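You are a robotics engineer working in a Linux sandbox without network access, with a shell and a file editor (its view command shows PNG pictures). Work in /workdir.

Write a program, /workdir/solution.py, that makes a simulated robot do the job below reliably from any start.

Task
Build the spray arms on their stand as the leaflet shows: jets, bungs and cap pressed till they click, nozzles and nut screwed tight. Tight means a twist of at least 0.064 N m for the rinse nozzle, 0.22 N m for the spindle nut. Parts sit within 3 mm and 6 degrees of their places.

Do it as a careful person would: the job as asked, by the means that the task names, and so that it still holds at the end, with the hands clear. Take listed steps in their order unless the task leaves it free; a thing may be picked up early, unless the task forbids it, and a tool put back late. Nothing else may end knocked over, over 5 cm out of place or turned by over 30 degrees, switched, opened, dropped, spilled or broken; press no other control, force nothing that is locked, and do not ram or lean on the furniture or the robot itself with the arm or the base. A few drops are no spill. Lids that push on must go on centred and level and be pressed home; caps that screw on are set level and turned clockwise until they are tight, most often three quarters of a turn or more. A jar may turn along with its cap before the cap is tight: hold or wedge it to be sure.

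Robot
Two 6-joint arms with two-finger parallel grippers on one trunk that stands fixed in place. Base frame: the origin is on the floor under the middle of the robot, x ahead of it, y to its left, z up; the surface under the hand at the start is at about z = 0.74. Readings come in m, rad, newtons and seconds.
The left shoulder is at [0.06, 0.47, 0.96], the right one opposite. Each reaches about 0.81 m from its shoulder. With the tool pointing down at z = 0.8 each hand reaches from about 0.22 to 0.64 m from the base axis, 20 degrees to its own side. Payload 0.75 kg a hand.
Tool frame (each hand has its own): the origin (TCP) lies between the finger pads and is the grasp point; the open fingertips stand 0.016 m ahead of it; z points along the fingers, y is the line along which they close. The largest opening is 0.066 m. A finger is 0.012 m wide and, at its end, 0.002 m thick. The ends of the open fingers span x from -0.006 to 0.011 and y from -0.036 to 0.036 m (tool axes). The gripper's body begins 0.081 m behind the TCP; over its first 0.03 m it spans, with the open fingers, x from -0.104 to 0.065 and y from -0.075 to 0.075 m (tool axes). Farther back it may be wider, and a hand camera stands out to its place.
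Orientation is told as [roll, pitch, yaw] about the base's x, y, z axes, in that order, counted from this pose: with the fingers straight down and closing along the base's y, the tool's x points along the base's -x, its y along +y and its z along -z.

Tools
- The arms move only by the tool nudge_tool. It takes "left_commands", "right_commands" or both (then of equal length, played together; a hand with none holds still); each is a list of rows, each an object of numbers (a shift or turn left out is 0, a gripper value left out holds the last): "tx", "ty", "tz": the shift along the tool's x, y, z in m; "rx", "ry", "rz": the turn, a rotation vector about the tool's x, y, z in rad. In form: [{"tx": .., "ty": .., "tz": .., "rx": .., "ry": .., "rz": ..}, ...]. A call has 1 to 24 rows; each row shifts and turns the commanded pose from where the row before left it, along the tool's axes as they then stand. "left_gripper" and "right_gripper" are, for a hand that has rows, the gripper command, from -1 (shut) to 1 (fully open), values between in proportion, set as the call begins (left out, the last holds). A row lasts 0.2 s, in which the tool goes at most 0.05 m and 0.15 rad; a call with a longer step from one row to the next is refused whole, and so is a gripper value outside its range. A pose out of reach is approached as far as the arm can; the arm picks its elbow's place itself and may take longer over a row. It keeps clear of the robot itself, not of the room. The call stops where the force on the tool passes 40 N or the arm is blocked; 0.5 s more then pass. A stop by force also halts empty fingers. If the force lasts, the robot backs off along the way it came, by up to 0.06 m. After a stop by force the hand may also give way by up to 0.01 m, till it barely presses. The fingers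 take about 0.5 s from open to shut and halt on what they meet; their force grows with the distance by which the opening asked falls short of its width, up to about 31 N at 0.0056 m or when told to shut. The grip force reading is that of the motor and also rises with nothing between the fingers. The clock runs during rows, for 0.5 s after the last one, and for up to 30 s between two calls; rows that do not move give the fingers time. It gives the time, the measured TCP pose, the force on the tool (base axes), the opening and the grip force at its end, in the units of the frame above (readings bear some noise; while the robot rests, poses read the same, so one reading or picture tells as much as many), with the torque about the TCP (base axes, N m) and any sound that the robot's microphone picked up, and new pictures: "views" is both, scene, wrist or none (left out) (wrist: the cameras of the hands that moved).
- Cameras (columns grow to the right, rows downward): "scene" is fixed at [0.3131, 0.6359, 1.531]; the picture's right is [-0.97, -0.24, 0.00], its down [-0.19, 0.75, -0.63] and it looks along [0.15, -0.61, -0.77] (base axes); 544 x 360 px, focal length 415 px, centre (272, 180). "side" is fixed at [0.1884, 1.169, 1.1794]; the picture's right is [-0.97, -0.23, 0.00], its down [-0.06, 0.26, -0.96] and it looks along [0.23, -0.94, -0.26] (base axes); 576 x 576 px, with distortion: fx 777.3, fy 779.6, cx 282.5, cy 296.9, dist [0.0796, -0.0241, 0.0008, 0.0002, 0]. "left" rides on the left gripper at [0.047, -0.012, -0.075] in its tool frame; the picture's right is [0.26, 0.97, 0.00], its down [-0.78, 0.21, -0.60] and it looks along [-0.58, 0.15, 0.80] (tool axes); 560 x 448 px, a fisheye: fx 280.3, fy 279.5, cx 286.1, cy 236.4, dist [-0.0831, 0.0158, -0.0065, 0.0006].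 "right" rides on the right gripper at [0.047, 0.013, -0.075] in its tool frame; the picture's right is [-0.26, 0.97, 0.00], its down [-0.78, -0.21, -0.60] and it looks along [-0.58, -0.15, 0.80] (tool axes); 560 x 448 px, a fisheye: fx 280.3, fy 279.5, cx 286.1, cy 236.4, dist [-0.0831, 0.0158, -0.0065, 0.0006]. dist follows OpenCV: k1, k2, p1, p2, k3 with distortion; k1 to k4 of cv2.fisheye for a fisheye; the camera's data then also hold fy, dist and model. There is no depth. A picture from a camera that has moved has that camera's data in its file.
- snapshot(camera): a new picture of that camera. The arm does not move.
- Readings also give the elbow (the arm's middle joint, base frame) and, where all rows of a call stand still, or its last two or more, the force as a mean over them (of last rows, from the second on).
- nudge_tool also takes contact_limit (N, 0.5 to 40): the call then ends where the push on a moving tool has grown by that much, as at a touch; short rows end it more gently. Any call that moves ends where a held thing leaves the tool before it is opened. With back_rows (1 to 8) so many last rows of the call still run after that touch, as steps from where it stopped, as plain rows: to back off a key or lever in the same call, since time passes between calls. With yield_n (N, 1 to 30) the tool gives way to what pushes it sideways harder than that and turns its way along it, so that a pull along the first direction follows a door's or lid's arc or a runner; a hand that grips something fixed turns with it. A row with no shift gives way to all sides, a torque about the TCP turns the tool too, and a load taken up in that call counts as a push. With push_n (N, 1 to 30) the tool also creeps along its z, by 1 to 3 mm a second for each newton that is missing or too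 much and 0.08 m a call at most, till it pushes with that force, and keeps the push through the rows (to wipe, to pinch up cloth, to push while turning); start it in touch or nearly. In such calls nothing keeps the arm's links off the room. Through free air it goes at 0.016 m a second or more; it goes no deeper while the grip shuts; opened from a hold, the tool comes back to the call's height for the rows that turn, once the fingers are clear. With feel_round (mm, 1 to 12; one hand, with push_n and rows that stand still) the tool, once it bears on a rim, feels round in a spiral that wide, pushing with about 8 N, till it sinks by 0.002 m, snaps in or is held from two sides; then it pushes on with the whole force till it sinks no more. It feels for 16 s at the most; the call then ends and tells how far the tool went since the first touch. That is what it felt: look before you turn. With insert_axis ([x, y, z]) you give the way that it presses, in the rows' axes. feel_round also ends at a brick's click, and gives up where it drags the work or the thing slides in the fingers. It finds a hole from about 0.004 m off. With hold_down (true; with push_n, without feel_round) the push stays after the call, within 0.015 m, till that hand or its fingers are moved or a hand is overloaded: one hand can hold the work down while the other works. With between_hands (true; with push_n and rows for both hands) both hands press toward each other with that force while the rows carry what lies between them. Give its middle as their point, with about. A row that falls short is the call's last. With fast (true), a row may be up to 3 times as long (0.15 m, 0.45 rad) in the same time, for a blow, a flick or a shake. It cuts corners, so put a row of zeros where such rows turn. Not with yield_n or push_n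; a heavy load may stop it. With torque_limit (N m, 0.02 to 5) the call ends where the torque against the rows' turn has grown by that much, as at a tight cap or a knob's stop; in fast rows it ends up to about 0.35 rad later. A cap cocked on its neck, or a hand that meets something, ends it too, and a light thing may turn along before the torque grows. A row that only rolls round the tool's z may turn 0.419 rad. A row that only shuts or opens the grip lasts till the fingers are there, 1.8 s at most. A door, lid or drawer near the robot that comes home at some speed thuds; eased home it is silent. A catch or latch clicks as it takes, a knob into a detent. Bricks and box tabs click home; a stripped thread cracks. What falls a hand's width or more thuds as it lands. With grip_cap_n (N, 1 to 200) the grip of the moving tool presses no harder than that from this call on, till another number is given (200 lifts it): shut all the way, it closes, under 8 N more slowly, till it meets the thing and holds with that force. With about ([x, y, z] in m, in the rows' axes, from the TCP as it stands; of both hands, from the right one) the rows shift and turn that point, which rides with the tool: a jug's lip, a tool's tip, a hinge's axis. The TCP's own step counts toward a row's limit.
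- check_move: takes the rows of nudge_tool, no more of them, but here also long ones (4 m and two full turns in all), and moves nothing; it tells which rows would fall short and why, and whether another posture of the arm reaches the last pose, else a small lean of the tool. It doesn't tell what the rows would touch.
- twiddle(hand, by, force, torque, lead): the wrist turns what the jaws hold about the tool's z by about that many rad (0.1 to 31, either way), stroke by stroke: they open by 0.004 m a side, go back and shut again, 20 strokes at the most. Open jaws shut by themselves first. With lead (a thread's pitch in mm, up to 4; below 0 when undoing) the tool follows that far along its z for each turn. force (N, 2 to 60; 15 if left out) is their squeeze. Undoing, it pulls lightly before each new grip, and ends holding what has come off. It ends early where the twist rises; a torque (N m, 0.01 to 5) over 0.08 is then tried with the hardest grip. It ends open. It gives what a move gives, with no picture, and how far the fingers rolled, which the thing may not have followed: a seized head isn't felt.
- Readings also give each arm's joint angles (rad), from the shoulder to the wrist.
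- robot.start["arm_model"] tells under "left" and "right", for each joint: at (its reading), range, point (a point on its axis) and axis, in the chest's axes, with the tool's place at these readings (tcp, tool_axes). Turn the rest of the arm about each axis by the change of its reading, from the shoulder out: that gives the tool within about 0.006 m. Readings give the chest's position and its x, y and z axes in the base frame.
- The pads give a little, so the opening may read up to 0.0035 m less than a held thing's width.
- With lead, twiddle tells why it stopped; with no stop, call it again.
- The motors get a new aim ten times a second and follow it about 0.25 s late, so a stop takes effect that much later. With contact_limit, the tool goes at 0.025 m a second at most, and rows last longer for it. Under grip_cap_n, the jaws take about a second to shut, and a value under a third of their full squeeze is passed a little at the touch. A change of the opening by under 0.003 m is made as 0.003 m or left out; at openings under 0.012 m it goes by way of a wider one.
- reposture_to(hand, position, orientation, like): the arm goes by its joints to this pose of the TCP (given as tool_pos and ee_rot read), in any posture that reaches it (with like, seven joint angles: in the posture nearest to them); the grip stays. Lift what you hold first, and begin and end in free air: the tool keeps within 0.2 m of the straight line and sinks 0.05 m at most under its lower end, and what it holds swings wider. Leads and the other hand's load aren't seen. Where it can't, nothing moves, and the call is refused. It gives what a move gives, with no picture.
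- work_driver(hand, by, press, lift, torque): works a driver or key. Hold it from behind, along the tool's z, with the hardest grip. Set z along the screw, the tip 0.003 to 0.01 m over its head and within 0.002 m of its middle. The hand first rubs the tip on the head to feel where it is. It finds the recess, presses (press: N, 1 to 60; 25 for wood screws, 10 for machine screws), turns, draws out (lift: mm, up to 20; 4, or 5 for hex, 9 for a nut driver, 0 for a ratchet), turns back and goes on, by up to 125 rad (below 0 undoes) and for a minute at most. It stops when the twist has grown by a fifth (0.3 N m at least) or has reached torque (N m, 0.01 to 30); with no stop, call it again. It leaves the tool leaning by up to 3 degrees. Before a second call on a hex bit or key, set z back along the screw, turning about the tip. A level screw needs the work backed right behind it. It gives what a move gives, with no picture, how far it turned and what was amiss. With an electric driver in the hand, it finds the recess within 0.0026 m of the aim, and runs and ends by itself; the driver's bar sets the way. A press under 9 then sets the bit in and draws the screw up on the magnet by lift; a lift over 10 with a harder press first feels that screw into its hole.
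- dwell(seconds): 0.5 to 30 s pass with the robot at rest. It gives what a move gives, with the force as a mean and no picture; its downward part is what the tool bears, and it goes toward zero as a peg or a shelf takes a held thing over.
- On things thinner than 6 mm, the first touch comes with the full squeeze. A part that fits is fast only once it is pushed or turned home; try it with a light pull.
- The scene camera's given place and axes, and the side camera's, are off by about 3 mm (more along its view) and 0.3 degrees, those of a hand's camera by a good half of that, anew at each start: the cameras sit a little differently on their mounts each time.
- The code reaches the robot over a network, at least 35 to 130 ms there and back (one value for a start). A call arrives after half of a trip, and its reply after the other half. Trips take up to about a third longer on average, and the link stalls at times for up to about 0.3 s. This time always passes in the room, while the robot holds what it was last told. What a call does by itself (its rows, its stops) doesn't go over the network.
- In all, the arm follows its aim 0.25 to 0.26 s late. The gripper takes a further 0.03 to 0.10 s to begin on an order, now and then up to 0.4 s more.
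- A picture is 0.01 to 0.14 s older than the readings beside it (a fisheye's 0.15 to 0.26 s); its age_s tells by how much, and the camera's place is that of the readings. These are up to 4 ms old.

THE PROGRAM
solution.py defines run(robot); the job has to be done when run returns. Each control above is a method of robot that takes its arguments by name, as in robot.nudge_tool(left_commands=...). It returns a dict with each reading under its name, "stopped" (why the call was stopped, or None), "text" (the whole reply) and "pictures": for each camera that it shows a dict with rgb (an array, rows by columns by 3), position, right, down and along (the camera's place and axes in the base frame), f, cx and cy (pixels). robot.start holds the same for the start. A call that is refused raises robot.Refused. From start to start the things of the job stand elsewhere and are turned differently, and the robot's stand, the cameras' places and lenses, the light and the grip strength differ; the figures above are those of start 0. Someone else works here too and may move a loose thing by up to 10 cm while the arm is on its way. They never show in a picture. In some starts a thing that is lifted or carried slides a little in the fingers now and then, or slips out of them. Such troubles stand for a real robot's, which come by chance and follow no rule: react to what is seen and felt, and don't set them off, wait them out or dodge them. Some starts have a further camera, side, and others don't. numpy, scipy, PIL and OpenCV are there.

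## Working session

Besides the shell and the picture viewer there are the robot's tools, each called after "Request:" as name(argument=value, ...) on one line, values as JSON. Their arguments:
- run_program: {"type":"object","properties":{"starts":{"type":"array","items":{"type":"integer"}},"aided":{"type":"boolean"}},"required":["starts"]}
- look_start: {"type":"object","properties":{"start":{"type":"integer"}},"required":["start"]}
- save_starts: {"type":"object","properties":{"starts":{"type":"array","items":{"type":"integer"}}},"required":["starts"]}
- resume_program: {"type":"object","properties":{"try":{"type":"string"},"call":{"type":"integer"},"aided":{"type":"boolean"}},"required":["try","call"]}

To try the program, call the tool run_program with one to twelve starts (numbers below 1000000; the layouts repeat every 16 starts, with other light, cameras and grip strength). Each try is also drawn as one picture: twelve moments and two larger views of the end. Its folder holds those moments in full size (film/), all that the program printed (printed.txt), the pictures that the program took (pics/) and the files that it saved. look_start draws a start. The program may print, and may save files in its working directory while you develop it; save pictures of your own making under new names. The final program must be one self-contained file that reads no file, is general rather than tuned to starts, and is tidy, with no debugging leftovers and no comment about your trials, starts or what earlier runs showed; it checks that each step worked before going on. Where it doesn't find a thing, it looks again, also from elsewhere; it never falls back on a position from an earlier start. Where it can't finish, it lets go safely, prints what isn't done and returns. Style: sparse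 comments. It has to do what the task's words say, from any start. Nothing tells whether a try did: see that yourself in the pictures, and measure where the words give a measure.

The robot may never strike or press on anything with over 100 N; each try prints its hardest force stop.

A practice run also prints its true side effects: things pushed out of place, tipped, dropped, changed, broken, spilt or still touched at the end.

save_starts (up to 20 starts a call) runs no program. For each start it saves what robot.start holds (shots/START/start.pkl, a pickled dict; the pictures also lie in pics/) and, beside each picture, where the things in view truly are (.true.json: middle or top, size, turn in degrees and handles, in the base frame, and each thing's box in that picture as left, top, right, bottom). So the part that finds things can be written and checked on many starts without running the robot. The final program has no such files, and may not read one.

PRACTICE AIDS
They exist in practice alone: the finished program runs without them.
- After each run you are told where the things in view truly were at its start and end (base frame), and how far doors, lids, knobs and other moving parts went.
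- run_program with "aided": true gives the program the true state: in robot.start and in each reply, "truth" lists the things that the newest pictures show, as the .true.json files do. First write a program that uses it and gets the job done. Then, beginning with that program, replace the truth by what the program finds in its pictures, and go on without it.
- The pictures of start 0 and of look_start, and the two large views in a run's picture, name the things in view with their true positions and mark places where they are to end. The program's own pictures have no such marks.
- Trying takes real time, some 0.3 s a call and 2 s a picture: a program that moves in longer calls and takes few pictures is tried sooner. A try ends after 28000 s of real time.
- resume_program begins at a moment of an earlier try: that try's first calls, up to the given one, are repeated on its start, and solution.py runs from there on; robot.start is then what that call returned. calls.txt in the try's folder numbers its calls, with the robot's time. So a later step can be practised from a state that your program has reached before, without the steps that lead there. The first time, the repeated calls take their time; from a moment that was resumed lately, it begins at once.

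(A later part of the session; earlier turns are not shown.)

```bash
cd /workdir && cat src/f_models.py src/d_chain.py exp/dbg.py
```

```text
SPINDLE, SPINDLE_STEP = 121 * MM, 91.3 * MM


def finger_shape():
    s = Shape()
    for a, b, step, weight in (((-0.5, 0, 15.7), (7.2, 0, 15.7), 0.8, 1.5),
                               ((-2.42, 0.19, 13), (-23.4, 6, -45), 2, 1),
                               ((8.59, 3.01, 13.5), (16.89, 21, -28), 2, 1),
                               ((1.74, 1.95, -8), (-26.95, 6.16, -45), 3, 0.3),
                               ((2.99, 2.56, -8), (7.62, 4.54, -30), 3, 0.5)):
        s.line(np.array(a) * MM, np.array(b) * MM, step * MM, weight)
    return s


def stand_shape():
    """The low cradles lie on the x axis, the high ones on the y axis."""
    s = Shape()
    half, top = 110 * MM, 6 * MM
    corners = np.array([(1, 1, 0), (-1, 1, 0), (-1, -1, 0), (1, -1, 0), (1, 1, 0)]) * half
    s.path(corners + EZ * top, step=5 * MM)
    s.path(corners, step=5 * MM, weight=0.4)
    s.box(corners[2], corners[0] + EZ * top)
    s.column((0, 0), (half, half), 0, top)
    for u, v, wide, outer, inner, seat, ear in ((EX, EY, 21.3, 21.7, 17.4, 30, 39.7), (EY, EX, 15.4, 15.9, 11.2, 68, 77.8)):
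        for end in (-1, 1):
            def at(a, b, z):
                return (end * u * (89.25 + 5.85 * a) + v * b + EZ * z) * MM
            s.box(at(-1, -wide, 6), at(1, wide, seat))
            s.column(at(0, 0, 0), at(1, outer, 0) - at(0, 0, 0), 0, ear * MM)
            for k in (-1, 1):
                s.box(at(-1, k * wide, seat), at(1, k * (inner + wide) / 2, (seat + ear) / 2))
                for b, z, weight in ((outer, ear, 1), (inner, seat, 1), (wide, 6, 0.5)):
                    s.line(at(-1, k * b, z), at(1, k * b, z), 3 * MM, weight)
                s.line(at(k, -inner, seat), at(k, inner, seat))
                s.line(at(k, -wide, 6), at(k, wide, 6), weight=0.5)
                for a in (-1, 1):
                    s.path([at(a, k * wide, 6), at(a, k * wide, seat), at(a, k * outer, ear), at(a, k * inner, seat)])
    s.drum(21.6 * MM, top, 21.6 * MM, 18.5 * MM, n=3, weight=0.5)
    s.drum(19.2 * MM, 18.5 * MM, 19.2 * MM, 22.4 * MM, n=0)
    s.drum(5.85 * MM, 22.4 * MM, 5.85 * MM, 91.3 * MM, n=16, weight=0.5)
    s.drum(4.9 * MM, 91.3 * MM, 4.9 * MM, 119.8 * MM, n=8, weight=0.5)
    for r, z, n, weight in ((21.6, 6, 24, 0.5), (21.6, 18.5, 24, 0.5), (19.2, 22.5, 36, 1), (5.85, 91.3, 12, 0.5),
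                            (3.9, 120.7, 12, 1)):
        s.circle(r * MM, z * MM, n=n, weight=weight)
    s.column((0, 0), (0, 0), 21.6 * MM, 23 * MM)
    s.column((0, 0), (0, 0), 5.85 * MM, SPINDLE)
    return s


def lathe(profile, marks=(), faint=()):
    """A round thing from its outline (radius, height in mm) and further circles that show on it."""
    s = Shape()
    outline = np.array(profile) * MM
    for (r0, z0), (r1, z1) in zip(outline, outline[1:]):
        if z1 > z0:
            s.drum(r0, z0, r1, z1, n=int((z1 - z0) / (1.8 * MM)))
    for k, (r, z) in enumerate(list(profile) + list(marks)):
        s.circle(r * MM, z * MM, n=int(np.clip(3 * r, 10, 32)), weight=0.25 if k in faint else 1.0)
    return s


def bar(length, width, height, holes):
    s = Shape()
    x, y, h = length / 2 * MM, width / 2 * MM, height * MM
    corners = np.array([(x, y, 0), (-x, y, 0), (-x, -y, 0), (x, -y, 0), (x, y, 0)])
    s.box(corners[2], corners[0] + EZ * h)
    s.column((0, 0), (x, y), 0, h)
    s.path(corners + EZ * h, step=5 * MM)
    s.path(corners, step=5 * MM, weight=0.3)
    s.circle(6.3 * MM, h, n=16)
    for at, r in holes:
        for end in (-1, 1):
            s.circle(r * MM, h, (end * at * MM, 0), n=14)
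    return s


def tray(collars, pegs=()):
    s = Shape()
    x, y, r, z = 163 * MM, 99.7 * MM, 13 * MM, 4.5 * MM
    for k, (u, v) in enumerate(((1, 1), (-1, 1), (-1, -1), (1, -1))):
        s.circle(r, z, (u * (x - r), v * (y - r)), 4, arc=(k * np.pi / 2, (k + 1) * np.pi / 2))
    s.box((-x, -y, 0), (x, y, 4 * MM))
    s.column((0, 0), (x, y), 0, 4 * MM)
    for k in (-1, 1):
        s.line((r - x, k * y, z), (x - r, k * y, z), 7 * MM)
        s.line((k * x, r - y, z), (k * x, y - r, z), 7 * MM)
        s.column((0, k * (y - 2.5 * MM)), (x - 3 * MM, 0), 3 * MM, 11 * MM)
        s.column((k * (x - 2.5 * MM), 0), (0, y - 3 * MM), 3 * MM, 11 * MM)
    for a, b, outer, inner in np.reshape(collars, (-1, 4)) * MM:
        s.drum(outer, 4 * MM, outer, 13 * MM, (a, b), 0)
        s.column((a, b), (0, 0), outer, 13 * MM)
        s.circle(outer, 13 * MM, (a, b), 14, 0.6)
        s.circle(inner, 13 * MM, (a, b), 10, 0.6)
        s.circle(outer, 4 * MM, (a, b), 14, 0.3)
    for at in np.reshape(pegs, (-1, 2)) * MM:
        s.column(at, (0, 0), 13 * MM, 11 * MM)
        s.column(at, (0, 0), 5 * MM, 17 * MM)
    return s


class Kind:
    """A kind of thing, with sizes in mm and its frame in the middle of its underside.

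    It is gripped at the height hold, and sits higher by loose until it is pressed till it clicks (N) or screwed tight (N m).
    """

    def __init__(self, name, colour, shape, width, height, length=0, hold=0, stem=0, bore=0, squeeze=7, loose=0, pitch=0,
                 weight=0, click=0, tight=0):
        self.name, self.colour, self.shape, self.weight, self.click, self.tight = name, colour, shape, weight, click, tight
        self.width, self.height, self.length, self.hold, self.stem, self.bore, self.squeeze, self.loose, self.pitch = (
            v * MM for v in (width, height, length, hold, stem, bore, squeeze, loose, pitch))
        self.middle = frame(EZ * self.height / 2)


def plug(tip, stem, head, crown, marks=()):
    return lathe([(tip, 0), (stem, 2.4), (stem, 8), (head, 8), (head, 19), (crown, 21)], marks, [1])


JET = Kind("jet", "blue", plug(2.8, 4.1, 7.45, 5.5, [(2.4, 21)]), 15, 21, hold=15.5, stem=8, loose=1.4, click=20)
BUNG = Kind("bung", "black", plug(4.5, 5.8, 10.9, 9), 22, 21, hold=15.5, stem=8, loose=1.4, click=20)
NOZZLE = Kind("nozzle", "brass", plug(2.6, 3.9, 9.45, 7.5, [(1, 21)]), 19, 21, hold=15.5, stem=8, loose=2.8, pitch=1,
              tight=0.064)
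RING = Kind("ring", "white", lathe([(16, 0), (16, 8)], [(6.4, 8)]), 32, 8, hold=4, bore=12.8)
SPACER = Kind("spacer", "grey", lathe([(10.6, 0), (10.6, 20)], [(6.8, 20)], [0]), 21.5, 20, hold=10, bore=13.6)
NUT = Kind("nut", "black", lathe([(14, 0), (14, 4), (17.3, 4), (17.3, 15.3), (16.3, 16)], [(5.5, 16)], [0, 1, 3]), 35, 16,
           hold=10, squeeze=6, loose=9.5, pitch=1.6, tight=0.22)
CAP = Kind("cap", "red", lathe([(8.8, 0), (8.8, 8.4), (9, 12.4), (7, 14.4), (3, 15.8)], (), [3, 4]), 18, 16, hold=6.5,
           squeeze=3.6, loose=1, click=11)
WIDE = Kind("wide arm", (-1, 0, 1), bar(300, 32.3, 18, [(40, 4.3), (72, 4.3), (104, 4.3), (136, 6.1)]), 32, 18, 300,
            hold=8, weight=4.6)
NARROW = Kind("narrow arm", (-1, 0, 1), bar(264, 20.2, 14, [(58, 4.1), (118, 4.1)]), 20, 14, 264, hold=6.5, weight=2)
STAND = Kind("stand", (-1, 0, 0.8), stand_shape(), 220, 6, 220)
TRAY = Kind("tray", (1, -1.4, 0), tray([]), 200, 4, 326)
TRAYS = (Kind("tray", None, tray([(x, y, 8.6, 4.7) for x in (-75, -25, 25) for y in (-59.5, -14.5)]
                                 + [(80, y, 10.5, 6.6) for y in (-59.5, -14.5)]), 200, 4, 326),
         Kind("tray", None, tray([(x, y, 8.1, 4.5) for x in (-100, -55) for y in (60, 12)], [(0, 64), (0, 10)]), 200, 4, 326))


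class Thing:
    """A thing and its pose. trust is 0 where that is a guess, 1 where it was seen from afar and 2 from close by."""

    def __init__(self, kind, T, trust=1):
        self.kind, self.T, self.trust = kind, T, trust

    @property
    def middle(self):
        return apply(self.T, EZ * self.kind.height / 2)

    @property
    def lying(self):
        return abs(self.T[2, 2]) < 0.6

    @property
    def bottom(self):
        return apply(self.T, self.kind.shape.points)[:, 2].min()

    @property
    def level_axis(self):
        """Its axis as it would be on a level floor."""
        return along(heading(self.T[:3, 2])) if self.lying else EZ * np.sign(self.T[2, 2])

    def rested(self):
        """The same thing, set level if it nearly is."""
        R = turn_between(self.T[:3, 2], self.level_axis)
        if norm(turn_of(R)) > 0.1:
            return self
        return Thing(self.kind, frame(self.middle, R @ self.T[:3, :3]) @ inv(self.kind.middle), self.trust)

    def columns(self):
        """Rows of x, y, heading, half length, half width, rounding and top."""
        kind, (x, y, z) = self.kind, self.middle
        if kind.length:
            rows = np.array(kind.shape.columns)
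            rows[:, :2] = apply(self.T, rows[:, :3])[:, :2]
            rows[:, 2] = heading(self.T[:3, 0])
            rows[:, 6] += self.T[2, 3] + abs(self.T[2, 0]) * kind.length / 2
            return rows
        r, h = kind.width / 2, kind.height / 2
        if self.lying:
            return np.array([(x, y, heading(self.T[:3, 2]), h - 3 * MM, r - 3 * MM, 3 * MM, z + r)])
        return np.array([(x, y, 0, 0, 0, r, z + h)])


def beside(columns, P):
    """The level distance of each point from each column, negative inside."""
    x, y, yaw, a, b, r, _ = columns.T.astype(P.dtype)
    dx, dy = P[..., :1] - x, P[..., 1:2] - y
    u, v = np.abs(dx * np.cos(yaw) + dy * np.sin(yaw)) - a, np.abs(dy * np.cos(yaw) - dx * np.sin(yaw)) - b
    return outside(u, v) - r


def outside(u, v):
    return np.sqrt(np.maximum(u, 0) ** 2 + np.maximum(v, 0) ** 2) + np.minimum(np.maximum(u, v), 0)
class Chain:
    """An arm's geometry. Joints: heading, upper arm from upright, elbow, forearm roll, wrist pitch, wrist roll."""

    LOW = np.array([-2.9, -1.5, 0.25, -2.9, 0.2, -2.95])
    HIGH = np.array([2.9, 1.38, 2.8, 2.9, 2.14, 2.95])

    def __init__(self, model, chest):
        point = np.array(model["point"])
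        self.shoulder = point[1] + chest
        self.upper, self.fore = norm(point[3] - point[1]), norm(point[5] - point[3])
        self.hand = norm(model["tcp"] - point[5])
        self.used = [i for i, (low, high) in enumerate(model["range"]) if high > low]
        q = self.joints(frame(model["tcp"] + chest, nearest_turn(np.array(model["tool_axes"]).T)))
        self.signs = np.sign((self.links(q)[1] * np.array(model["axis"])[self.used]).sum(1))
        self.zero = q - self.signs * np.array(model["at"])[self.used]

    def from_readings(self, angles):
        return self.zero + self.signs * np.array(angles)[self.used]

    def links(self, q):
        R, p, axes, points = np.eye(3), self.shoulder, [], []
        for angle, axis, length in zip(q, (EZ, EY, EY, EZ, EY, EZ), (0, self.upper, self.fore, 0, 0, self.hand)):
            axes.append(R @ axis)
            points.append(p)
            R = R @ turn(axis * angle)
            p = p + R[:, 2] * length
        return frame(p, R), np.array(axes), np.array(points)

    def pose(self, q):
        return self.links(q)[0]

    def jacobian(self, q, at=None):
        T, axes, points = self.links(q)
        return np.vstack([np.cross(axes, (T[:3, 3] if at is None else at) - points).T, axes.T])

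    def joints(self, T):
        """The joint positions for one pose or an array of them. A pose that is too far off is drawn in."""
        d = T[..., :3, 3] - self.hand * T[..., :3, 2] - self.shoulder
        cosine = ((d * d).sum(-1) - self.upper ** 2 - self.fore ** 2) / (2 * self.upper * self.fore)
        bend = np.maximum(np.arccos(np.clip(cosine, -1, 1)), self.LOW[2])
        lift = np.arctan2(norm(d[..., :2], axis=-1), d[..., 2])
        lift = lift - np.arctan2(self.fore * np.sin(bend), self.upper + self.fore * np.cos(bend))
        M = spin(1, -lift - bend) @ spin(2, -heading(d)) @ T[..., :3, :3]
        return np.stack([heading(d), lift, bend, heading(M[..., 2]), np.arccos(np.clip(M[..., 2, 2], -1, 1)),
                         np.arctan2(M[..., 2, 1], -M[..., 2, 0])], -1)

    def slack(self, q):
        return np.minimum(q - self.LOW, self.HIGH - q).min(-1)
import pickle,time,sys,os,traceback,functools
np.set_printoptions(precision=1,suppress=True,linewidth=250)
class D: calls=0; depth=0; job=None; t=0; quiet=0; n=0; truth=[]; log=None; pic=0
def say(*a): print('  '*D.depth+' '.join(map(str,a)),file=D.log,flush=True)
def names():
    g=globals(); out={id(v):k for k,v in g.items() if isinstance(v,Kind) or (isinstance(v,type) and v.__module__==Kind.__module__)}
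    out.update({id(t):'TRAYS[%d]'%i for i,t in enumerate(TRAYS)}); return out
class Pk(pickle.Pickler):
    def persistent_id(s,o):
        if o is D.robot: return 'D.robot'
        if isinstance(o,dict) and 'rgb' in o: return 'None'
        return s.names.get(id(o))
class Un(pickle.Unpickler):
    def persistent_load(s,k): return eval(k)
def dump(o,f):
    with open(f,'wb') as h: p=Pk(h); p.names=names(); p.dump(o)
def tiltof(T): return round(np.arcsin(np.clip(-T[2,0],-1,1))/DEG)
def nice(v):
    if isinstance(v,Arm): return v.side[0].upper()
    if isinstance(v,Goal): return 'goal %s x%d z%d'%(v.kind.name,v.local[0,3]*1e3,v.local[2,3]*1e3)
    if isinstance(v,Thing): return '%s(%.0f,%.0f,%.0f t%.0f h%.0f tr%d)'%(v.kind.name,*v.middle*1e3,np.arccos(np.clip(v.T[2,2],-1,1))/DEG,heading(v.T[:3,2 if v.lying else 0])/DEG,v.trust)
    if isinstance(v,Station): return nice(v.thing)
    if isinstance(v,Kind): return v.name
    if isinstance(v,np.ndarray) and v.shape==(4,4): return '[%.0f,%.0f,%.0f y%.0f t%d]'%(*v[:3,3]*1e3,heading(v[:3,1])/DEG-90,tiltof(v))
    if isinstance(v,(list,tuple)): return '['+','.join(map(nice,v[:8]))+']' if len(v)<9 else '[%d]'%len(v)
    if isinstance(v,(Eye,Fit,World)): return ''
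    if isinstance(v,np.ndarray): return str(v*1e3)
    if isinstance(v,float): return '%.3g'%v
    return str(v)
def traced(owner,name,after=None,quiet=False):
    f=getattr(owner,name) if owner else globals()[name]
    @functools.wraps(f)
    def g(*a,**k):
        say('%s %s  @%d %.0fs'%(name,' '.join(nice(v) for v in a[bool(owner):]),D.calls,D.t)); D.depth+=1; D.quiet+=quiet
        try:
            r=f(*a,**k)
            if after: after(r,*a)
            return r
        except Exception as e:
            if not hasattr(e,'told'): e.told=1; say('!!',type(e).__name__,str(e)[:300])
            raise
        finally: D.depth-=1; D.quiet-=quiet
    if owner: setattr(owner,name,g)
    else: globals()[name]=g
def overlay(fit,name):
    eye=fit.sights[0].eye; pts=[]
    for g in fit.sights:
        if g.eye is eye and hasattr(g,'hit') and len(g.hit)==len(g.P) and len(g.P): pts+=list(zip(g.pixels(fit.x),g.hit))
    if not pts: return
    U=np.array([p[0] for p in pts]); lo=np.maximum(U.min(0)-25,0).astype(int); hi=np.minimum(U.max(0)+25,eye.size).astype(int); s=min(400/max(hi-lo),4)
    im=cv2.resize(eye.tone[lo[1]:hi[1],lo[0]:hi[0],::-1],None,fx=s,fy=s,interpolation=cv2.INTER_CUBIC)
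    for uv,hit in pts: cv2.circle(im,tuple(np.round((uv-lo+.5)*s*4-2).astype(int).tolist()),4,(0,230,0) if hit else (0,0,255),-1,cv2.LINE_AA,2)
    cv2.imwrite(name,im)
_refine=Fit.refine
def refine(s,*a):
    _refine(s,*a)
    if not D.quiet:
        f=sys._getframe(1); who=f.f_code.co_name
        if who in('fit_in','fitted'): who=f.f_back.f_code.co_name
        D.pic+=1; say('fit#%d %s %.2f %d'%(D.pic,who,s.share,s.count),s.x[:(9 if who=='fit_stand' else 6)]*1e3,(s.x[9:]*1e3 if who=='fit_stand' and len(s.x)>9 else ''))
        if s.share<.68 or who=='examine': overlay(s,'f%03d_%s.jpg'%(D.pic,who))
    return s
Fit.refine=refine
def spy(robot):
    class Spy:
        Refused=robot.Refused; start=robot.start
        def __getattr__(s,name):
            def call(**k):
                D.calls+=1; r=getattr(robot,name)(**k); D.t=r.get('time',D.t)
                if r.get('truth'): D.truth=r['truth']
                if r.get('heard') or r.get('stopped'): say('heard',r.get('heard'),'stopped',str(r.get('stopped'))[:160],'@%d'%D.calls)
                extra=[l for l in r['text'].split('\n') if 'short' in l or 'reach' in l]
                if extra: say('text',extra[0][:200])
                return r
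            return call
    return Spy()
def truth_near(kind,p,r=.02):
    return [(np.round(np.array(t['centre'])*1e3,1).tolist(),t['tilt'],t['yaw']) for t in D.truth if kind.name.split()[0] in t['name'] and norm(np.array(t['centre'][:2])-p[:2])<r]
def hand(a): r=a.reply; return 'w%.1f g%.0f F%s'%(a.opening*1e3,r[a.side+'_grip_force'],np.round(r[a.side+'_contact_force']))
_twist=Arm.twist
def twist(a):
    t=_twist(a); say('twist %.3f'%t,hand(a),(apply(a.pose,PAD)-D.point)*1e3); return t
Arm.twist=twist
_settle=Arm.settle
def settle(a,point,goal,*k):
    c=D.calls; first=(goal-apply(a.pose,point))*1e3; D.point=goal; m=_settle(a,point,goal,*k); say('settle',first,'->',m*1e3,D.calls-c); return m
Arm.settle=settle
_lead_to=Arm.lead_to
def lead_to(a,*k):
    p=apply(a.pose,PAD); _lead_to(a,*k); say('lead',(apply(a.pose,PAD)-p)*1e3,hand(a))
Arm.lead_to=lead_to
_grip=Arm.grip
def grip(a,o,*k,**kw): _grip(a,o,*k,**kw); say('grip %.1f'%(o*1e3),hand(a))
Arm.grip=grip
def parts(r,j,*a): say('stand',nice(j.world.stand),'trays',nice(j.world.trays)); say(' '.join(nice(t) for t in j.world.loose))
traced(Hands,'survey',parts,True); traced(Hands,'search',parts,True)
traced(Hands,'inspect',lambda r,j,p:say('->',nice(j.world.loose[-1:]),'lost' if p in j.world.phantoms else ''),True)
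traced(Hands,'seek_stand',lambda r,j,*a:say('->',nice(j.world.stand)),True)
traced(Hands,'pick',lambda r,j,a,s,g:say('->',r,nice(a.pose),'cost %.1f'%s.cost[j.arms.index(a),g]))
traced(Hands,'set_down'); traced(Hands,'recover')
traced(Job,'haul',lambda r,j:say('->',nice(j.world.stand),'strain %.1f'%strain(j.world,j.arms,j.world.stand.T))); traced(Job,'pull'); traced(Job,'place'); traced(Job,'press_again'); traced(Job,'screw'); traced(Arm,'feel_down')
traced(Job,'insert',lambda r,j,a,g,seat,f:say('->',r,apply(inv(seat)@a.pose,j.held.T[:3,3])*1e3,nice(a.pose),hand(a)))
traced(Job,'examine',lambda r,j,a,g:say('=> filled',g.filled,'done',g.done,'proud %.1f'%(g.proud*1e3),truth_near(g.kind,j.world.seated(g).middle)))
traced(None,'best_stroke',lambda r,*a:say('->',nice(r)))
traced(None,'best_haul',lambda r,*a:say('->',nice(r)))
_attempt=Job.attempt
def attempt(j,action,*a):
    D.n+=1; dump((j,D.calls,D.pic),'s%03d.pkl'%D.n); say('--- s%03d call %d t %.0f cpu %.0f'%(D.n,D.calls,D.t,time.process_time())); return _attempt(j,action,*a)
Job.attempt=attempt
RESUME=None
def run(robot):
    D.log=open('log.txt','w'); D.robot=spy(robot)
    try:
        if RESUME:
            job,D.calls,D.pic=Un(open('/workdir/runs/%s/s%03d.pkl'%RESUME,'rb')).load(); D.n=RESUME[1]-1
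            job.survey=lambda:None
            if RESUME[1]>2: job.haul=lambda:None
            Job.survey,Job.haul=job.__dict__.pop('survey') and (lambda s:None),(lambda s:None) if job.__dict__.pop('haul',0) else Job.haul
        else: job=Job(D.robot)
        job.build(); job.attempt(job.park)
        undone=[g.kind.name for g in job.world.goals if not g.done]; say('END',undone,D.t); print('undone',undone,'t %.0f'%D.t)
    except Exception:
        say(traceback.format_exc()); print(traceback.format_exc()[-600:])
```

```bash
cd /workdir; cat build.py
```

```text
import glob,sys
parts=[open(f).read().rstrip('\n')+'\n' for f in sorted(glob.glob('/workdir/src/[a-y]*.py'))]
parts+=[open(f).read() for f in sys.argv[1:]]
open('/workdir/solution.py','w').write('\n\n'.join(parts))
```

```bash
cd /workdir && grep -n "bung" runs/026_start4/log.txt | head -60 | cut -c1-220
```

```text
4:  wide arm(440,248,752 t1 h1 tr1) narrow arm(443,-434,749 t0 h1 tr1) jet(439,197,750 t90 h-178 tr1) jet(334,202,750 t90 h143 tr1) jet(366,135,754 t0 h0 tr1) jet(489,194,749 t90 h48 tr1) jet(467,136,754 t0 h0 tr1) jet(4
238:pick L bung(413,284,752 t0 h-0 tr1) 0  @237 504s
244:place L goal bung x-136 z10  @244 517s
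247:  insert L goal bung x-136 z10 [219,-72,782 y9 t0] False  @246 523s
257:  examine L goal bung x-136 z10  @260 538s
263:pick L bung(522,136,755 t0 h0 tr1) 4  @261 539s
269:pick L bung(522,136,755 t0 h0 tr1) 4  @270 554s
275:place L goal bung x136 z10  @278 563s
278:  insert L goal bung x136 z10 [488,-32,780 y8 t0] False  @279 567s
283:  insert L goal bung x136 z10 [488,-31,781 y8 t0] True  @285 574s
294:  examine L goal bung x136 z10  @297 603s
303:pick R bung(487,-31,798 t1 h9 tr1) 2  @300 613s
307:inspect bung(487,-31,798 t1 h9 tr0)  @302 623s
310:search bung  @304 630s
312:  narrow arm(444,-434,750 t0 h0 tr1) nozzle(357,-495,750 t104 h-90 tr1) nozzle(370,-263,749 t0 h-0 tr1) nozzle(502,-257,748 t90 h94 tr1) nozzle(397,-334,755 t0 h0 tr1) cap(551,-393,750 t180 h0 tr1) nut(565,-296,752 t
314:inspect bung(652,528,753 t90 h-84 tr0)  @325 710s
317:search bung  @327 734s
321:search bung  @349 813s
323:  narrow arm(443,-434,750 t0 h0 tr1) nozzle(358,-502,749 t82 h92 tr1) nozzle(370,-263,750 t0 h-0 tr1) nozzle(502,-257,748 t90 h94 tr1) nozzle(397,-334,755 t0 h0 tr1) cap(551,-393,753 t0 h-0 tr1) nut(566,-297,751 t0 h
325:inspect bung(652,528,753 t90 h-83 tr0)  @370 908s
328:search bung  @372 937s
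330:  narrow arm(443,-434,750 t0 h1 tr1) nozzle(370,-262,750 t0 h0 tr1) nozzle(358,-497,748 t90 h-87 tr1) nozzle(502,-257,749 t90 h93 tr1) nozzle(397,-334,754 t0 h0 tr1) cap(551,-393,752 t0 h-0 tr1) nut(565,-295,753 t0 h
332:inspect bung(427,-62,757 t0 h0 tr0)  @394 1017s
335:search bung  @396 1044s
337:  narrow arm(444,-434,750 t0 h0 tr1) nozzle(357,-494,751 t107 h-86 tr1) nozzle(370,-263,750 t0 h-0 tr1) nozzle(502,-257,748 t90 h94 tr1) nozzle(397,-334,755 t0 h-0 tr1) cap(551,-393,750 t180 h0 tr1) nut(566,-296,752 
339:inspect bung(654,527,753 t90 h-28 tr0)  @417 1124s
342:search bung  @419 1146s
344:  narrow arm(443,-434,750 t0 h1 tr1) nozzle(370,-262,750 t0 h-0 tr1) nozzle(358,-497,748 t90 h-87 tr1) nozzle(502,-257,748 t90 h93 tr1) nozzle(397,-334,754 t0 h-0 tr1) cap(551,-393,752 t0 h0 tr1) nut(566,-295,752 t0 
346:inspect bung(397,-58,757 t84 h149 tr0)  @441 1226s
349:search bung  @444 1253s
351:  narrow arm(444,-433,750 t0 h0 tr1) nozzle(358,-501,750 t79 h91 tr1) nozzle(370,-263,750 t0 h0 tr1) nozzle(502,-257,748 t90 h95 tr1) nozzle(397,-334,755 t0 h-0 tr1) cap(551,-393,753 t0 h0 tr1) nut(565,-295,752 t0 h-
353:inspect bung(659,527,753 t90 h-73 tr0)  @465 1334s
356:search bung  @467 1355s
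358:  narrow arm(443,-434,750 t0 h1 tr1) nozzle(370,-262,750 t0 h0 tr1) nozzle(358,-497,748 t90 h-88 tr1) nozzle(502,-257,748 t90 h93 tr1) nozzle(397,-334,754 t0 h-0 tr1) cap(551,-393,750 t180 h0 tr1) nut(565,-295,753 t0
360:inspect bung(425,-58,758 t90 h19 tr0)  @489 1435s
363:search bung  @491 1456s
365:  narrow arm(444,-433,750 t0 h0 tr1) nozzle(358,-496,749 t90 h-90 tr1) nozzle(370,-263,750 t0 h-0 tr1) nozzle(502,-257,748 t90 h94 tr1) nozzle(397,-334,755 t0 h-0 tr1) cap(552,-393,752 t0 h0 tr1) nut(565,-296,752 t0 
367:inspect bung(651,526,754 t90 h-81 tr0)  @512 1536s
370:search bung  @514 1558s
374:search bung  @536 1638s
376:  narrow arm(444,-433,750 t0 h0 tr1) nozzle(358,-496,749 t90 h-88 tr1) nozzle(370,-263,750 t0 h-0 tr1) nozzle(502,-257,748 t90 h94 tr1) nozzle(397,-334,755 t0 h0 tr1) cap(552,-393,753 t0 h-0 tr1) nut(565,-296,752 t0 
378:inspect bung(652,528,753 t90 h-81 tr0)  @557 1728s
381:search bung  @559 1751s
383:  narrow arm(443,-434,750 t0 h1 tr1) nozzle(370,-262,750 t0 h0 tr1) nozzle(358,-497,748 t90 h-87 tr1) nozzle(502,-257,748 t90 h94 tr1) nozzle(397,-334,754 t0 h-0 tr1) cap(551,-393,752 t0 h-0 tr1) nut(566,-295,752 t0 
385:inspect bung(426,-58,758 t90 h15 tr0)  @581 1830s
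388:search bung  @583 1854s
390:  narrow arm(444,-434,750 t0 h0 tr1) nozzle(357,-495,750 t104 h-89 tr1) nozzle(370,-263,750 t0 h-0 tr1) nozzle(502,-257,748 t90 h94 tr1) nozzle(397,-334,755 t0 h0 tr1) cap(552,-393,752 t0 h-0 tr1) nut(565,-296,752 t0
392:END ['bung', 'spacer', 'narrow arm', 'nozzle', 'nozzle', 'nozzle', 'nozzle', 'ring', 'nut', 'cap'] 1949.5
```

```bash
cd /workdir && sed -n '1,60p' runs/026_start4/log.txt | cut -c1-240; echo ......; sed -n '236,312p' runs/026_start4/log.txt | cut -c1-240
```

```text
--- s001 call 0 t 0 cpu 1
survey   @0 0s
  stand stand(481,-86,743 t0 h34 tr1) trays [tray(443,-376,742 t0 h1 tr1),tray(441,195,742 t0 h1 tr1)]
  wide arm(440,248,752 t1 h1 tr1) narrow arm(443,-434,749 t0 h1 tr1) jet(439,197,750 t90 h-178 tr1) jet(334,202,750 t90 h143 tr1) jet(366,135,754 t0 h0 tr1) jet(489,194,749 t90 h48 tr1) jet(467,136,754 t0 h0 tr1) jet(416,135,754 t0 h-0 tr1)
--- s002 call 25 t 85 cpu 41
haul   @25 85s
  best_haul  [L,R] 0.597  @25 85s
    -> [R,[405,-134,774 y-236 t0],[263,-61,774 y-259 t0]]
  fit#1 fit_stand 0.85 323 [-0.1  0.2 -0.4  5.6 -1.8  0.1 -0.  -0.2  0.4] 
  settle [0.5 1.4 1.1] -> [0.5 1.4 1.1] 0
  grip 0.0 w11.9 g33 F[2. 1. 6.]
  pull R [-144.   72.    0.] [   0.     0.  -400.7]  @28 123s
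    lead [-5.8  2.  -0.1] w12.2 g33 F[16. -4.  4.]
    lead [-10.7   5.4  -0.1] w11.9 g33 F[16. -2.  1.]
    lead [-12.3   7.4  -0. ] w11.9 g33 F[16. -2. -1.]
    lead [-13.5   8.3   0.1] w11.9 g33 F[18. -3. -1.]
    lead [-14.2   7.3  -0.1] w11.9 g33 F[18. -4.  3.]
    lead [-14.7   8.5   0.3] w11.9 g33 F[14. -4. -2.]
    lead [-12.5   6.3  -0.1] w11.9 g33 F[18. -1. -5.]
    lead [-14.3   7.    0.1] w11.9 g33 F[16. -1. -7.]
    lead [-12.8   6.5  -0.1] w11.9 g33 F[16. -4.  1.]
    lead [-15.7   7.7   0.2] w11.9 g33 F[14. -3. -8.]
    lead [-13.1   5.8   0.4] w11.9 g33 F[14. -3. -4.]
  grip 30.0 w29.9 g0 F[ 0. -1. -0.]
  fit#2 fit_stand 0.83 473 [ 0.   0.2  0.9  0.9  0.6  0.4 -0.6 -2.5 -8.8] 
  best_haul  [L,R] 0.597  @43 144s
    -> None
  -> stand(354,-52,743 t0 h9 tr1) strain 0.8
--- s003 call 43 t 144 cpu 43
pick R ring(443,-370,753 t0 h-0 tr1) 69  @43 144s
  fit#3 pick 1.00 59 [ -0.6  -0.1  -0.5  15.4 -10.   -0. ] 
  settle [ 0.4 -0.7  0.6] -> [ 0.4 -0.7  0.6] 0
  grip 25.0 w30.3 g33 F[0. 0. 8.]
  fit#4 check_held 0.58 29 [ 0.4  0.2 -0.4  1.1 -8.9  0.3] 
  fit#5 check_held 0.69 34 [  0.7   0.1  -1.4   5.1 -10.9   1.5] 
  -> True [444,-362,794 y80 t-15] cost 0.2
place R goal ring x0 z24  @47 153s
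  fit#6 check_held 0.69 33 [ -0.3  -0.6   0.6   0.7 -38.   -0. ] 
  fit#7 check_held 0.71 30 [ -0.5  -0.6   1.   -7.2 -96.4  -4.4] 
  fit#8 fit_stand 0.89 284 [-0.3  0.2  1.3  2.8 -0.2 -0.2  0.3 -0.3  0.6] 
  insert R goal ring x0 z24 [354,-53,763 y9 t0] False  @49 160s
    settle [-1.3 -0.5  0.3] -> [-0.6  0.2  0.9] 1
    -> True [0.8 0.5 0.8] [348,-49,779 y-212 t-18] w30.3 g32 F[-4. -3.  9.]
  grip 39.8 w40.5 g0 F[-1. -1.  0.]
  examine R goal ring x0 z24  @56 170s
    fit#9 fit_stand 0.84 410 [ 0.4 -0.  -0.6  2.4  3.7  0.5 -0.4  0.1 -1.7] 
    fit#10 examine 0.85 35 [ 0.3  0.2 -2.2  0.7 12.5  0. ] 
    => filled True done True proud 0.0 [([353.0, -53.0, 768.0], 0, 159.0)]
--- s004 call 57 t 172 cpu 45
pick L wide arm(440,248,752 t1 h1 tr1) 69  @57 172s
  fit#11 pick 0.99 203 [-0.4 -0.3 -0.6 15.8 -2.9  0.7] 
  settle [ 1.1 -2.3 -0.5] -> [-0.5 -0.4 -0.4] 4
  grip 25.0 w32.0 g33 F[ 3. -2.  0.]
  fit#12 check_held 0.99 181 [-0.   0.1  0.5 -2.9 -2.6 -0.5] 
  -> True [449,247,793 y1 t-15] cost 0.5
place L goal wide arm x0 z32  @67 190s
  fit#13 check_held 0.93 171 [-0.  -0.   0.1 -0.7 -2.9  0.9] 
  fit#14 fit_stand 0.85 243 [ 0.8 -0.5  1.   2.9  1.4  0.4 -0.8  0.6 -0.1] 
  insert L goal wide arm x0 z32 [352,-52,771 y9 t0] False  @69 199s
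    settle [-0.7  2.  -5. ] -> [-0.4 -2.1  3.3] 4
......
    => filled True done True proud 0.0 [([425.0, -43.0, 793.0], 0, 103.0)]
--- s014 call 237 t 504 cpu 77
pick L bung(413,284,752 t0 h-0 tr1) 0  @237 504s
  fit#63 pick 0.91 78 [ -0.8   1.   -0.4   8.5 -23.1   0. ] 
  settle [ 0.2  0.2 -1.2] -> [-0.7  0.5 -0.2] 3
  grip 15.0 w20.4 g32 F[ 2. -1.  1.]
  fit#64 check_held 0.85 46 [  0.2   0.1  -0.4   1.6 -16.7   0. ] 
  -> True [418,285,799 y0 t0] cost 0.1
place L goal bung x-136 z10  @244 517s
  fit#65 check_held 0.74 40 [-0.3  0.1  0.7  2.5 -2.4  0.1] 
  fit#66 fit_stand 0.81 227 [-0.4 -0.5  0.4  3.1  0.6 -0.6  0.4  0.4 -1.6] [-0.3  0.1  0.1 -0.9]
  insert L goal bung x-136 z10 [219,-72,782 y9 t0] False  @246 523s
    settle [-1.9  1.7 -4.9] -> [-0.1  0.3 -0. ] 4
    -> True [ 0.2 -2.   4.3] [222,-76,814 y-31 t-1] w20.4 g32 F[ 1. -2.  1.]
  lead [-0.7  2.7 -3.4] w20.4 g32 F[-1. -3.  5.]
  lead [-0.1 -0.3 -0.7] w20.4 g32 F[ 3. -8.  9.]
  lead [-0.2  0.1 -0.8] w20.4 g32 F[ 2. -6. 13.]
  heard snap stopped None @257
  lead [-0.4  0.5 -4.3] w20.4 g33 F[  3. -12.  14.]
  lead [0.6 0.1 3.8] w20.4 g32 F[ 1. -3. -4.]
  grip 29.9 w30.3 g0 F[ 2. -7. -1.]
  examine L goal bung x-136 z10  @260 538s
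    text left hand out of reach, approached as far as the arm can: row 2 (row 2: the arm would meet the robot's body; short by 0.005 m and 0.0 rad)
    fit#67 fit_stand 0.79 697 [-0.  -0.8  0.2  6.1  4.9 -1.7  0.2  0.8 -2. ] [-0.5  0.  -0.6 -7.9]
    fit#68 examine 0.80 55 [ -0.   -0.1  -0.7   1.7 -14.8  -0. ] 
    => filled True done True proud 0.0 [([218.0, -71.0, 793.0], 2, -112.0)]
--- s015 call 261 t 539 cpu 79
pick L bung(522,136,755 t0 h0 tr1) 4  @261 539s
  fit#69 pick 0.82 70 [ -1.4   0.4  -0.8  -9.1 -11.    0. ] 
  !! Refused row 1 steps farther than a row can; nothing moved
recover   @267 550s
  grip 39.4 w39.1 g0 F[ 3. -1. -0.]
--- s016 call 270 t 554 cpu 80
pick L bung(522,136,755 t0 h0 tr1) 4  @270 554s
  fit#70 pick 0.90 78 [ -1.    0.4  -0.8 -13.8 -26.6   0. ] 
  settle [ 2.5 -0.5  0.1] -> [-1.1  1.9 -2.3] 4
  grip 15.0 w20.4 g32 F[ 4. -2. -0.]
  fit#71 check_held 0.95 53 [ -0.2   0.2   0.3  -3.7 -11.    1.5] 
  -> True [521,136,804 y-30 t20] cost 0.4
place L goal bung x136 z10  @278 563s
  fit#72 check_held 0.80 44 [ 0.  -0.   0.1 -2.7  7.1  0.9] 
  fit#73 fit_stand 0.83 281 [-0.   0.2  1.3  1.4  0.  -1.   0.  -0.2  1.6] [ 0.6  0.1 -0.5 -7.1]
  insert L goal bung x136 z10 [488,-32,780 y8 t0] False  @279 567s
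    settle [1.2 1.9 0.9] -> [0.3 0.3 0.1] 2
    -> False [-0.2 -1.5 23. ] [489,-34,834 y-41 t20] w20.4 g32 F[ 0. -1. -2.]
  fit#74 check_held 0.85 47 [-0.2  0.   0.2 -0.1 29.3  0.1] 
  fit#75 fit_stand 0.84 281 [ 0.   0.   0.8  0.9 -0.1 -0.2 -0.  -0.   0.5] [ 0.5  0.1 -0.6 -2.4]
  insert L goal bung x136 z10 [488,-31,781 y8 t0] True  @285 574s
    settle [0.3 0.  0.6] -> [0.3 0.  0.6] 0
    feel_down   @287 576s
    -> True [ 3.1 -4.6  1.9] [491,-36,813 y-41 t22] w20.4 g32 F[-3.  6. -1.]
  lead [ 0.5 -0.1 -1.6] w20.4 g32 F[ 2. -4. 13.]
  lead [-0.9  0.6 -2. ] w20.4 g32 F[ 2. -0. 17.]
  lead [-0.1  0.1 -0.1] w20.4 g32 F[ 1.  1. 20.]
  lead [-0.5  1.2 -5. ] w20.4 g32 F[ 6. -7. 24.]
  lead [-0.6  0.4 -1.2] w20.4 g32 F[ 6. -6. 28.]
  lead [ 0.8 -1.5  5.3] w20.4 g32 F[-6.  6. -1.]
  grip 29.9 w30.3 g0 F[-0. -0. -0.]
  examine L goal bung x136 z10  @297 603s
    fit#76 fit_stand 0.85 355 [ 0.3  0.4  0.9 -1.1  1.8 -1.  -0.4 -0.3  2.8] [ 0.8  0.4 -0.8 -6.9]
    fit#77 examine 0.49 41 [ 0.1 -0.2  4.4 12.5  5.4 -0. ] 
    fit#78 fit_stand 0.80 389 [-0.1  0.   1.3  0.6  2.4 -0.3  0.  -0.   0.6] [ 0.5  0.4 -0.5 -8.6]
    fit#79 examine 0.51 42 [ 0.  -0.2  4.4 13.7  5.2 -0. ] 
    fit#80 fit_stand 0.87 301 [-0.1  0.2  1.1 -1.5 -2.9 -1.9  0.  -0.2  3.1] [ 0.4  0.1 -0.7 -9.7]
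    fit#81 examine 0.37 30 [ 0.4 -0.1  3.3 -0.1 14.2  0. ] 
    => filled False done False proud 0.0 [([490.0, -36.0, 798.0], 14, 80.0)]
--- s017 call 300 t 613 cpu 83
pick R bung(487,-31,798 t1 h9 tr1) 2  @300 613s
  fit#82 pick 0.00 0 [0. 0. 0. 0. 0. 0.] 
  -> False [484,-30,849 y40 t10] cost 0.2
--- s018 call 302 t 623 cpu 83
inspect bung(487,-31,798 t1 h9 tr0)  @302 623s
  -> [spacer(502,-315,753 t0 h-0 tr1)] lost
--- s019 call 304 t 630 cpu 85
search bung  @304 630s
  stand stand(354,-52,743 t0 h9 tr1) trays [tray(443,-376,742 t0 h1 tr1),tray(439,196,742 t0 h1 tr1)]
  narrow arm(444,-434,750 t0 h0 tr1) nozzle(357,-495,750 t104 h-90 tr1) nozzle(370,-263,749 t0 h-0 tr1) nozzle(502,-257,748 t90 h94 tr1) nozzle(397,-334,755 t0 h0 tr1) cap(551,-393,750 t180 h0 tr1) nut(565,-296,752 t0 h0 tr1) bung(652,528,7
```

```bash
cd /workdir && ls runs/026_start4 | head -80; cat tr.py | head -30; cat mont.py; tail -5 runs/026_start4/calls.txt
```

```text
calls.txt
f004_check_held.jpg
f010_examine.jpg
f015_fit_stand.jpg
f016_fit_stand.jpg
f017_fit_stand.jpg
f018_examine.jpg
f024_examine.jpg
f030_examine.jpg
f036_examine.jpg
f044_examine.jpg
f050_examine.jpg
f053_examine.jpg
f062_examine.jpg
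f068_examine.jpg
f077_examine.jpg
f079_examine.jpg
f081_examine.jpg
film
film.png
log.txt
pics
printed.txt
s001.pkl
s002.pkl
s003.pkl
s004.pkl
s005.pkl
s006.pkl
s007.pkl
s008.pkl
s009.pkl
s010.pkl
s011.pkl
s012.pkl
s013.pkl
s014.pkl
s015.pkl
s016.pkl
s017.pkl
s018.pkl
s019.pkl
s020.pkl
s021.pkl
s022.pkl
s023.pkl
s024.pkl
s025.pkl
s026.pkl
s027.pkl
s028.pkl
s029.pkl
s030.pkl
s031.pkl
s032.pkl
s033.pkl
s034.pkl
s035.pkl
s036.pkl
s037.pkl
s038.pkl
s039.pkl
s040.pkl
s041.pkl
s042.pkl
solution.py
import json,glob
def truth(s):
    out={}
    for f in glob.glob(f'shots/{s}/pics/*.true.json'):
        for t in json.load(open(f))['things']:
            out[(t['name'],tuple(t['centre']))]=t
    return [out[k] for k in sorted(out)]
if __name__=='__main__':
    for s in range(16):
        print('---',s)
        for t in truth(s):
            print('  ',t['name'],t['centre'],t['yaw'],t['tilt'],t['foot_top_z'], {k:v for k,v in t.items() if k not in('name','centre','yaw','tilt','foot_top_z','box','size')} or '')
import sys, cv2, numpy as np
def mont(files,out,cols=2,scale=1.0,crop=None):
    ims=[]
    for f in files:
        im=cv2.imread(f) if isinstance(f,str) else f
        if crop: im=im[crop[1]:crop[3],crop[0]:crop[2]]
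        im=cv2.resize(im,None,fx=scale,fy=scale,interpolation=cv2.INTER_CUBIC)
        ims.append(im)
    h=max(i.shape[0] for i in ims); w=max(i.shape[1] for i in ims)
    rows=(len(ims)+cols-1)//cols
    M=np.zeros((rows*h,cols*w,3),np.uint8)
    for k,im in enumerate(ims):
        M[(k//cols)*h:(k//cols)*h+im.shape[0],(k%cols)*w:(k%cols)*w+im.shape[1]]=im
    cv2.imwrite(out,M)
600 1921.0 s nudge_tool
601 1923.9 s nudge_tool
602 1928.3 s nudge_tool
603 1933.5 s nudge_tool
604 1949.5 s nudge_tool
```

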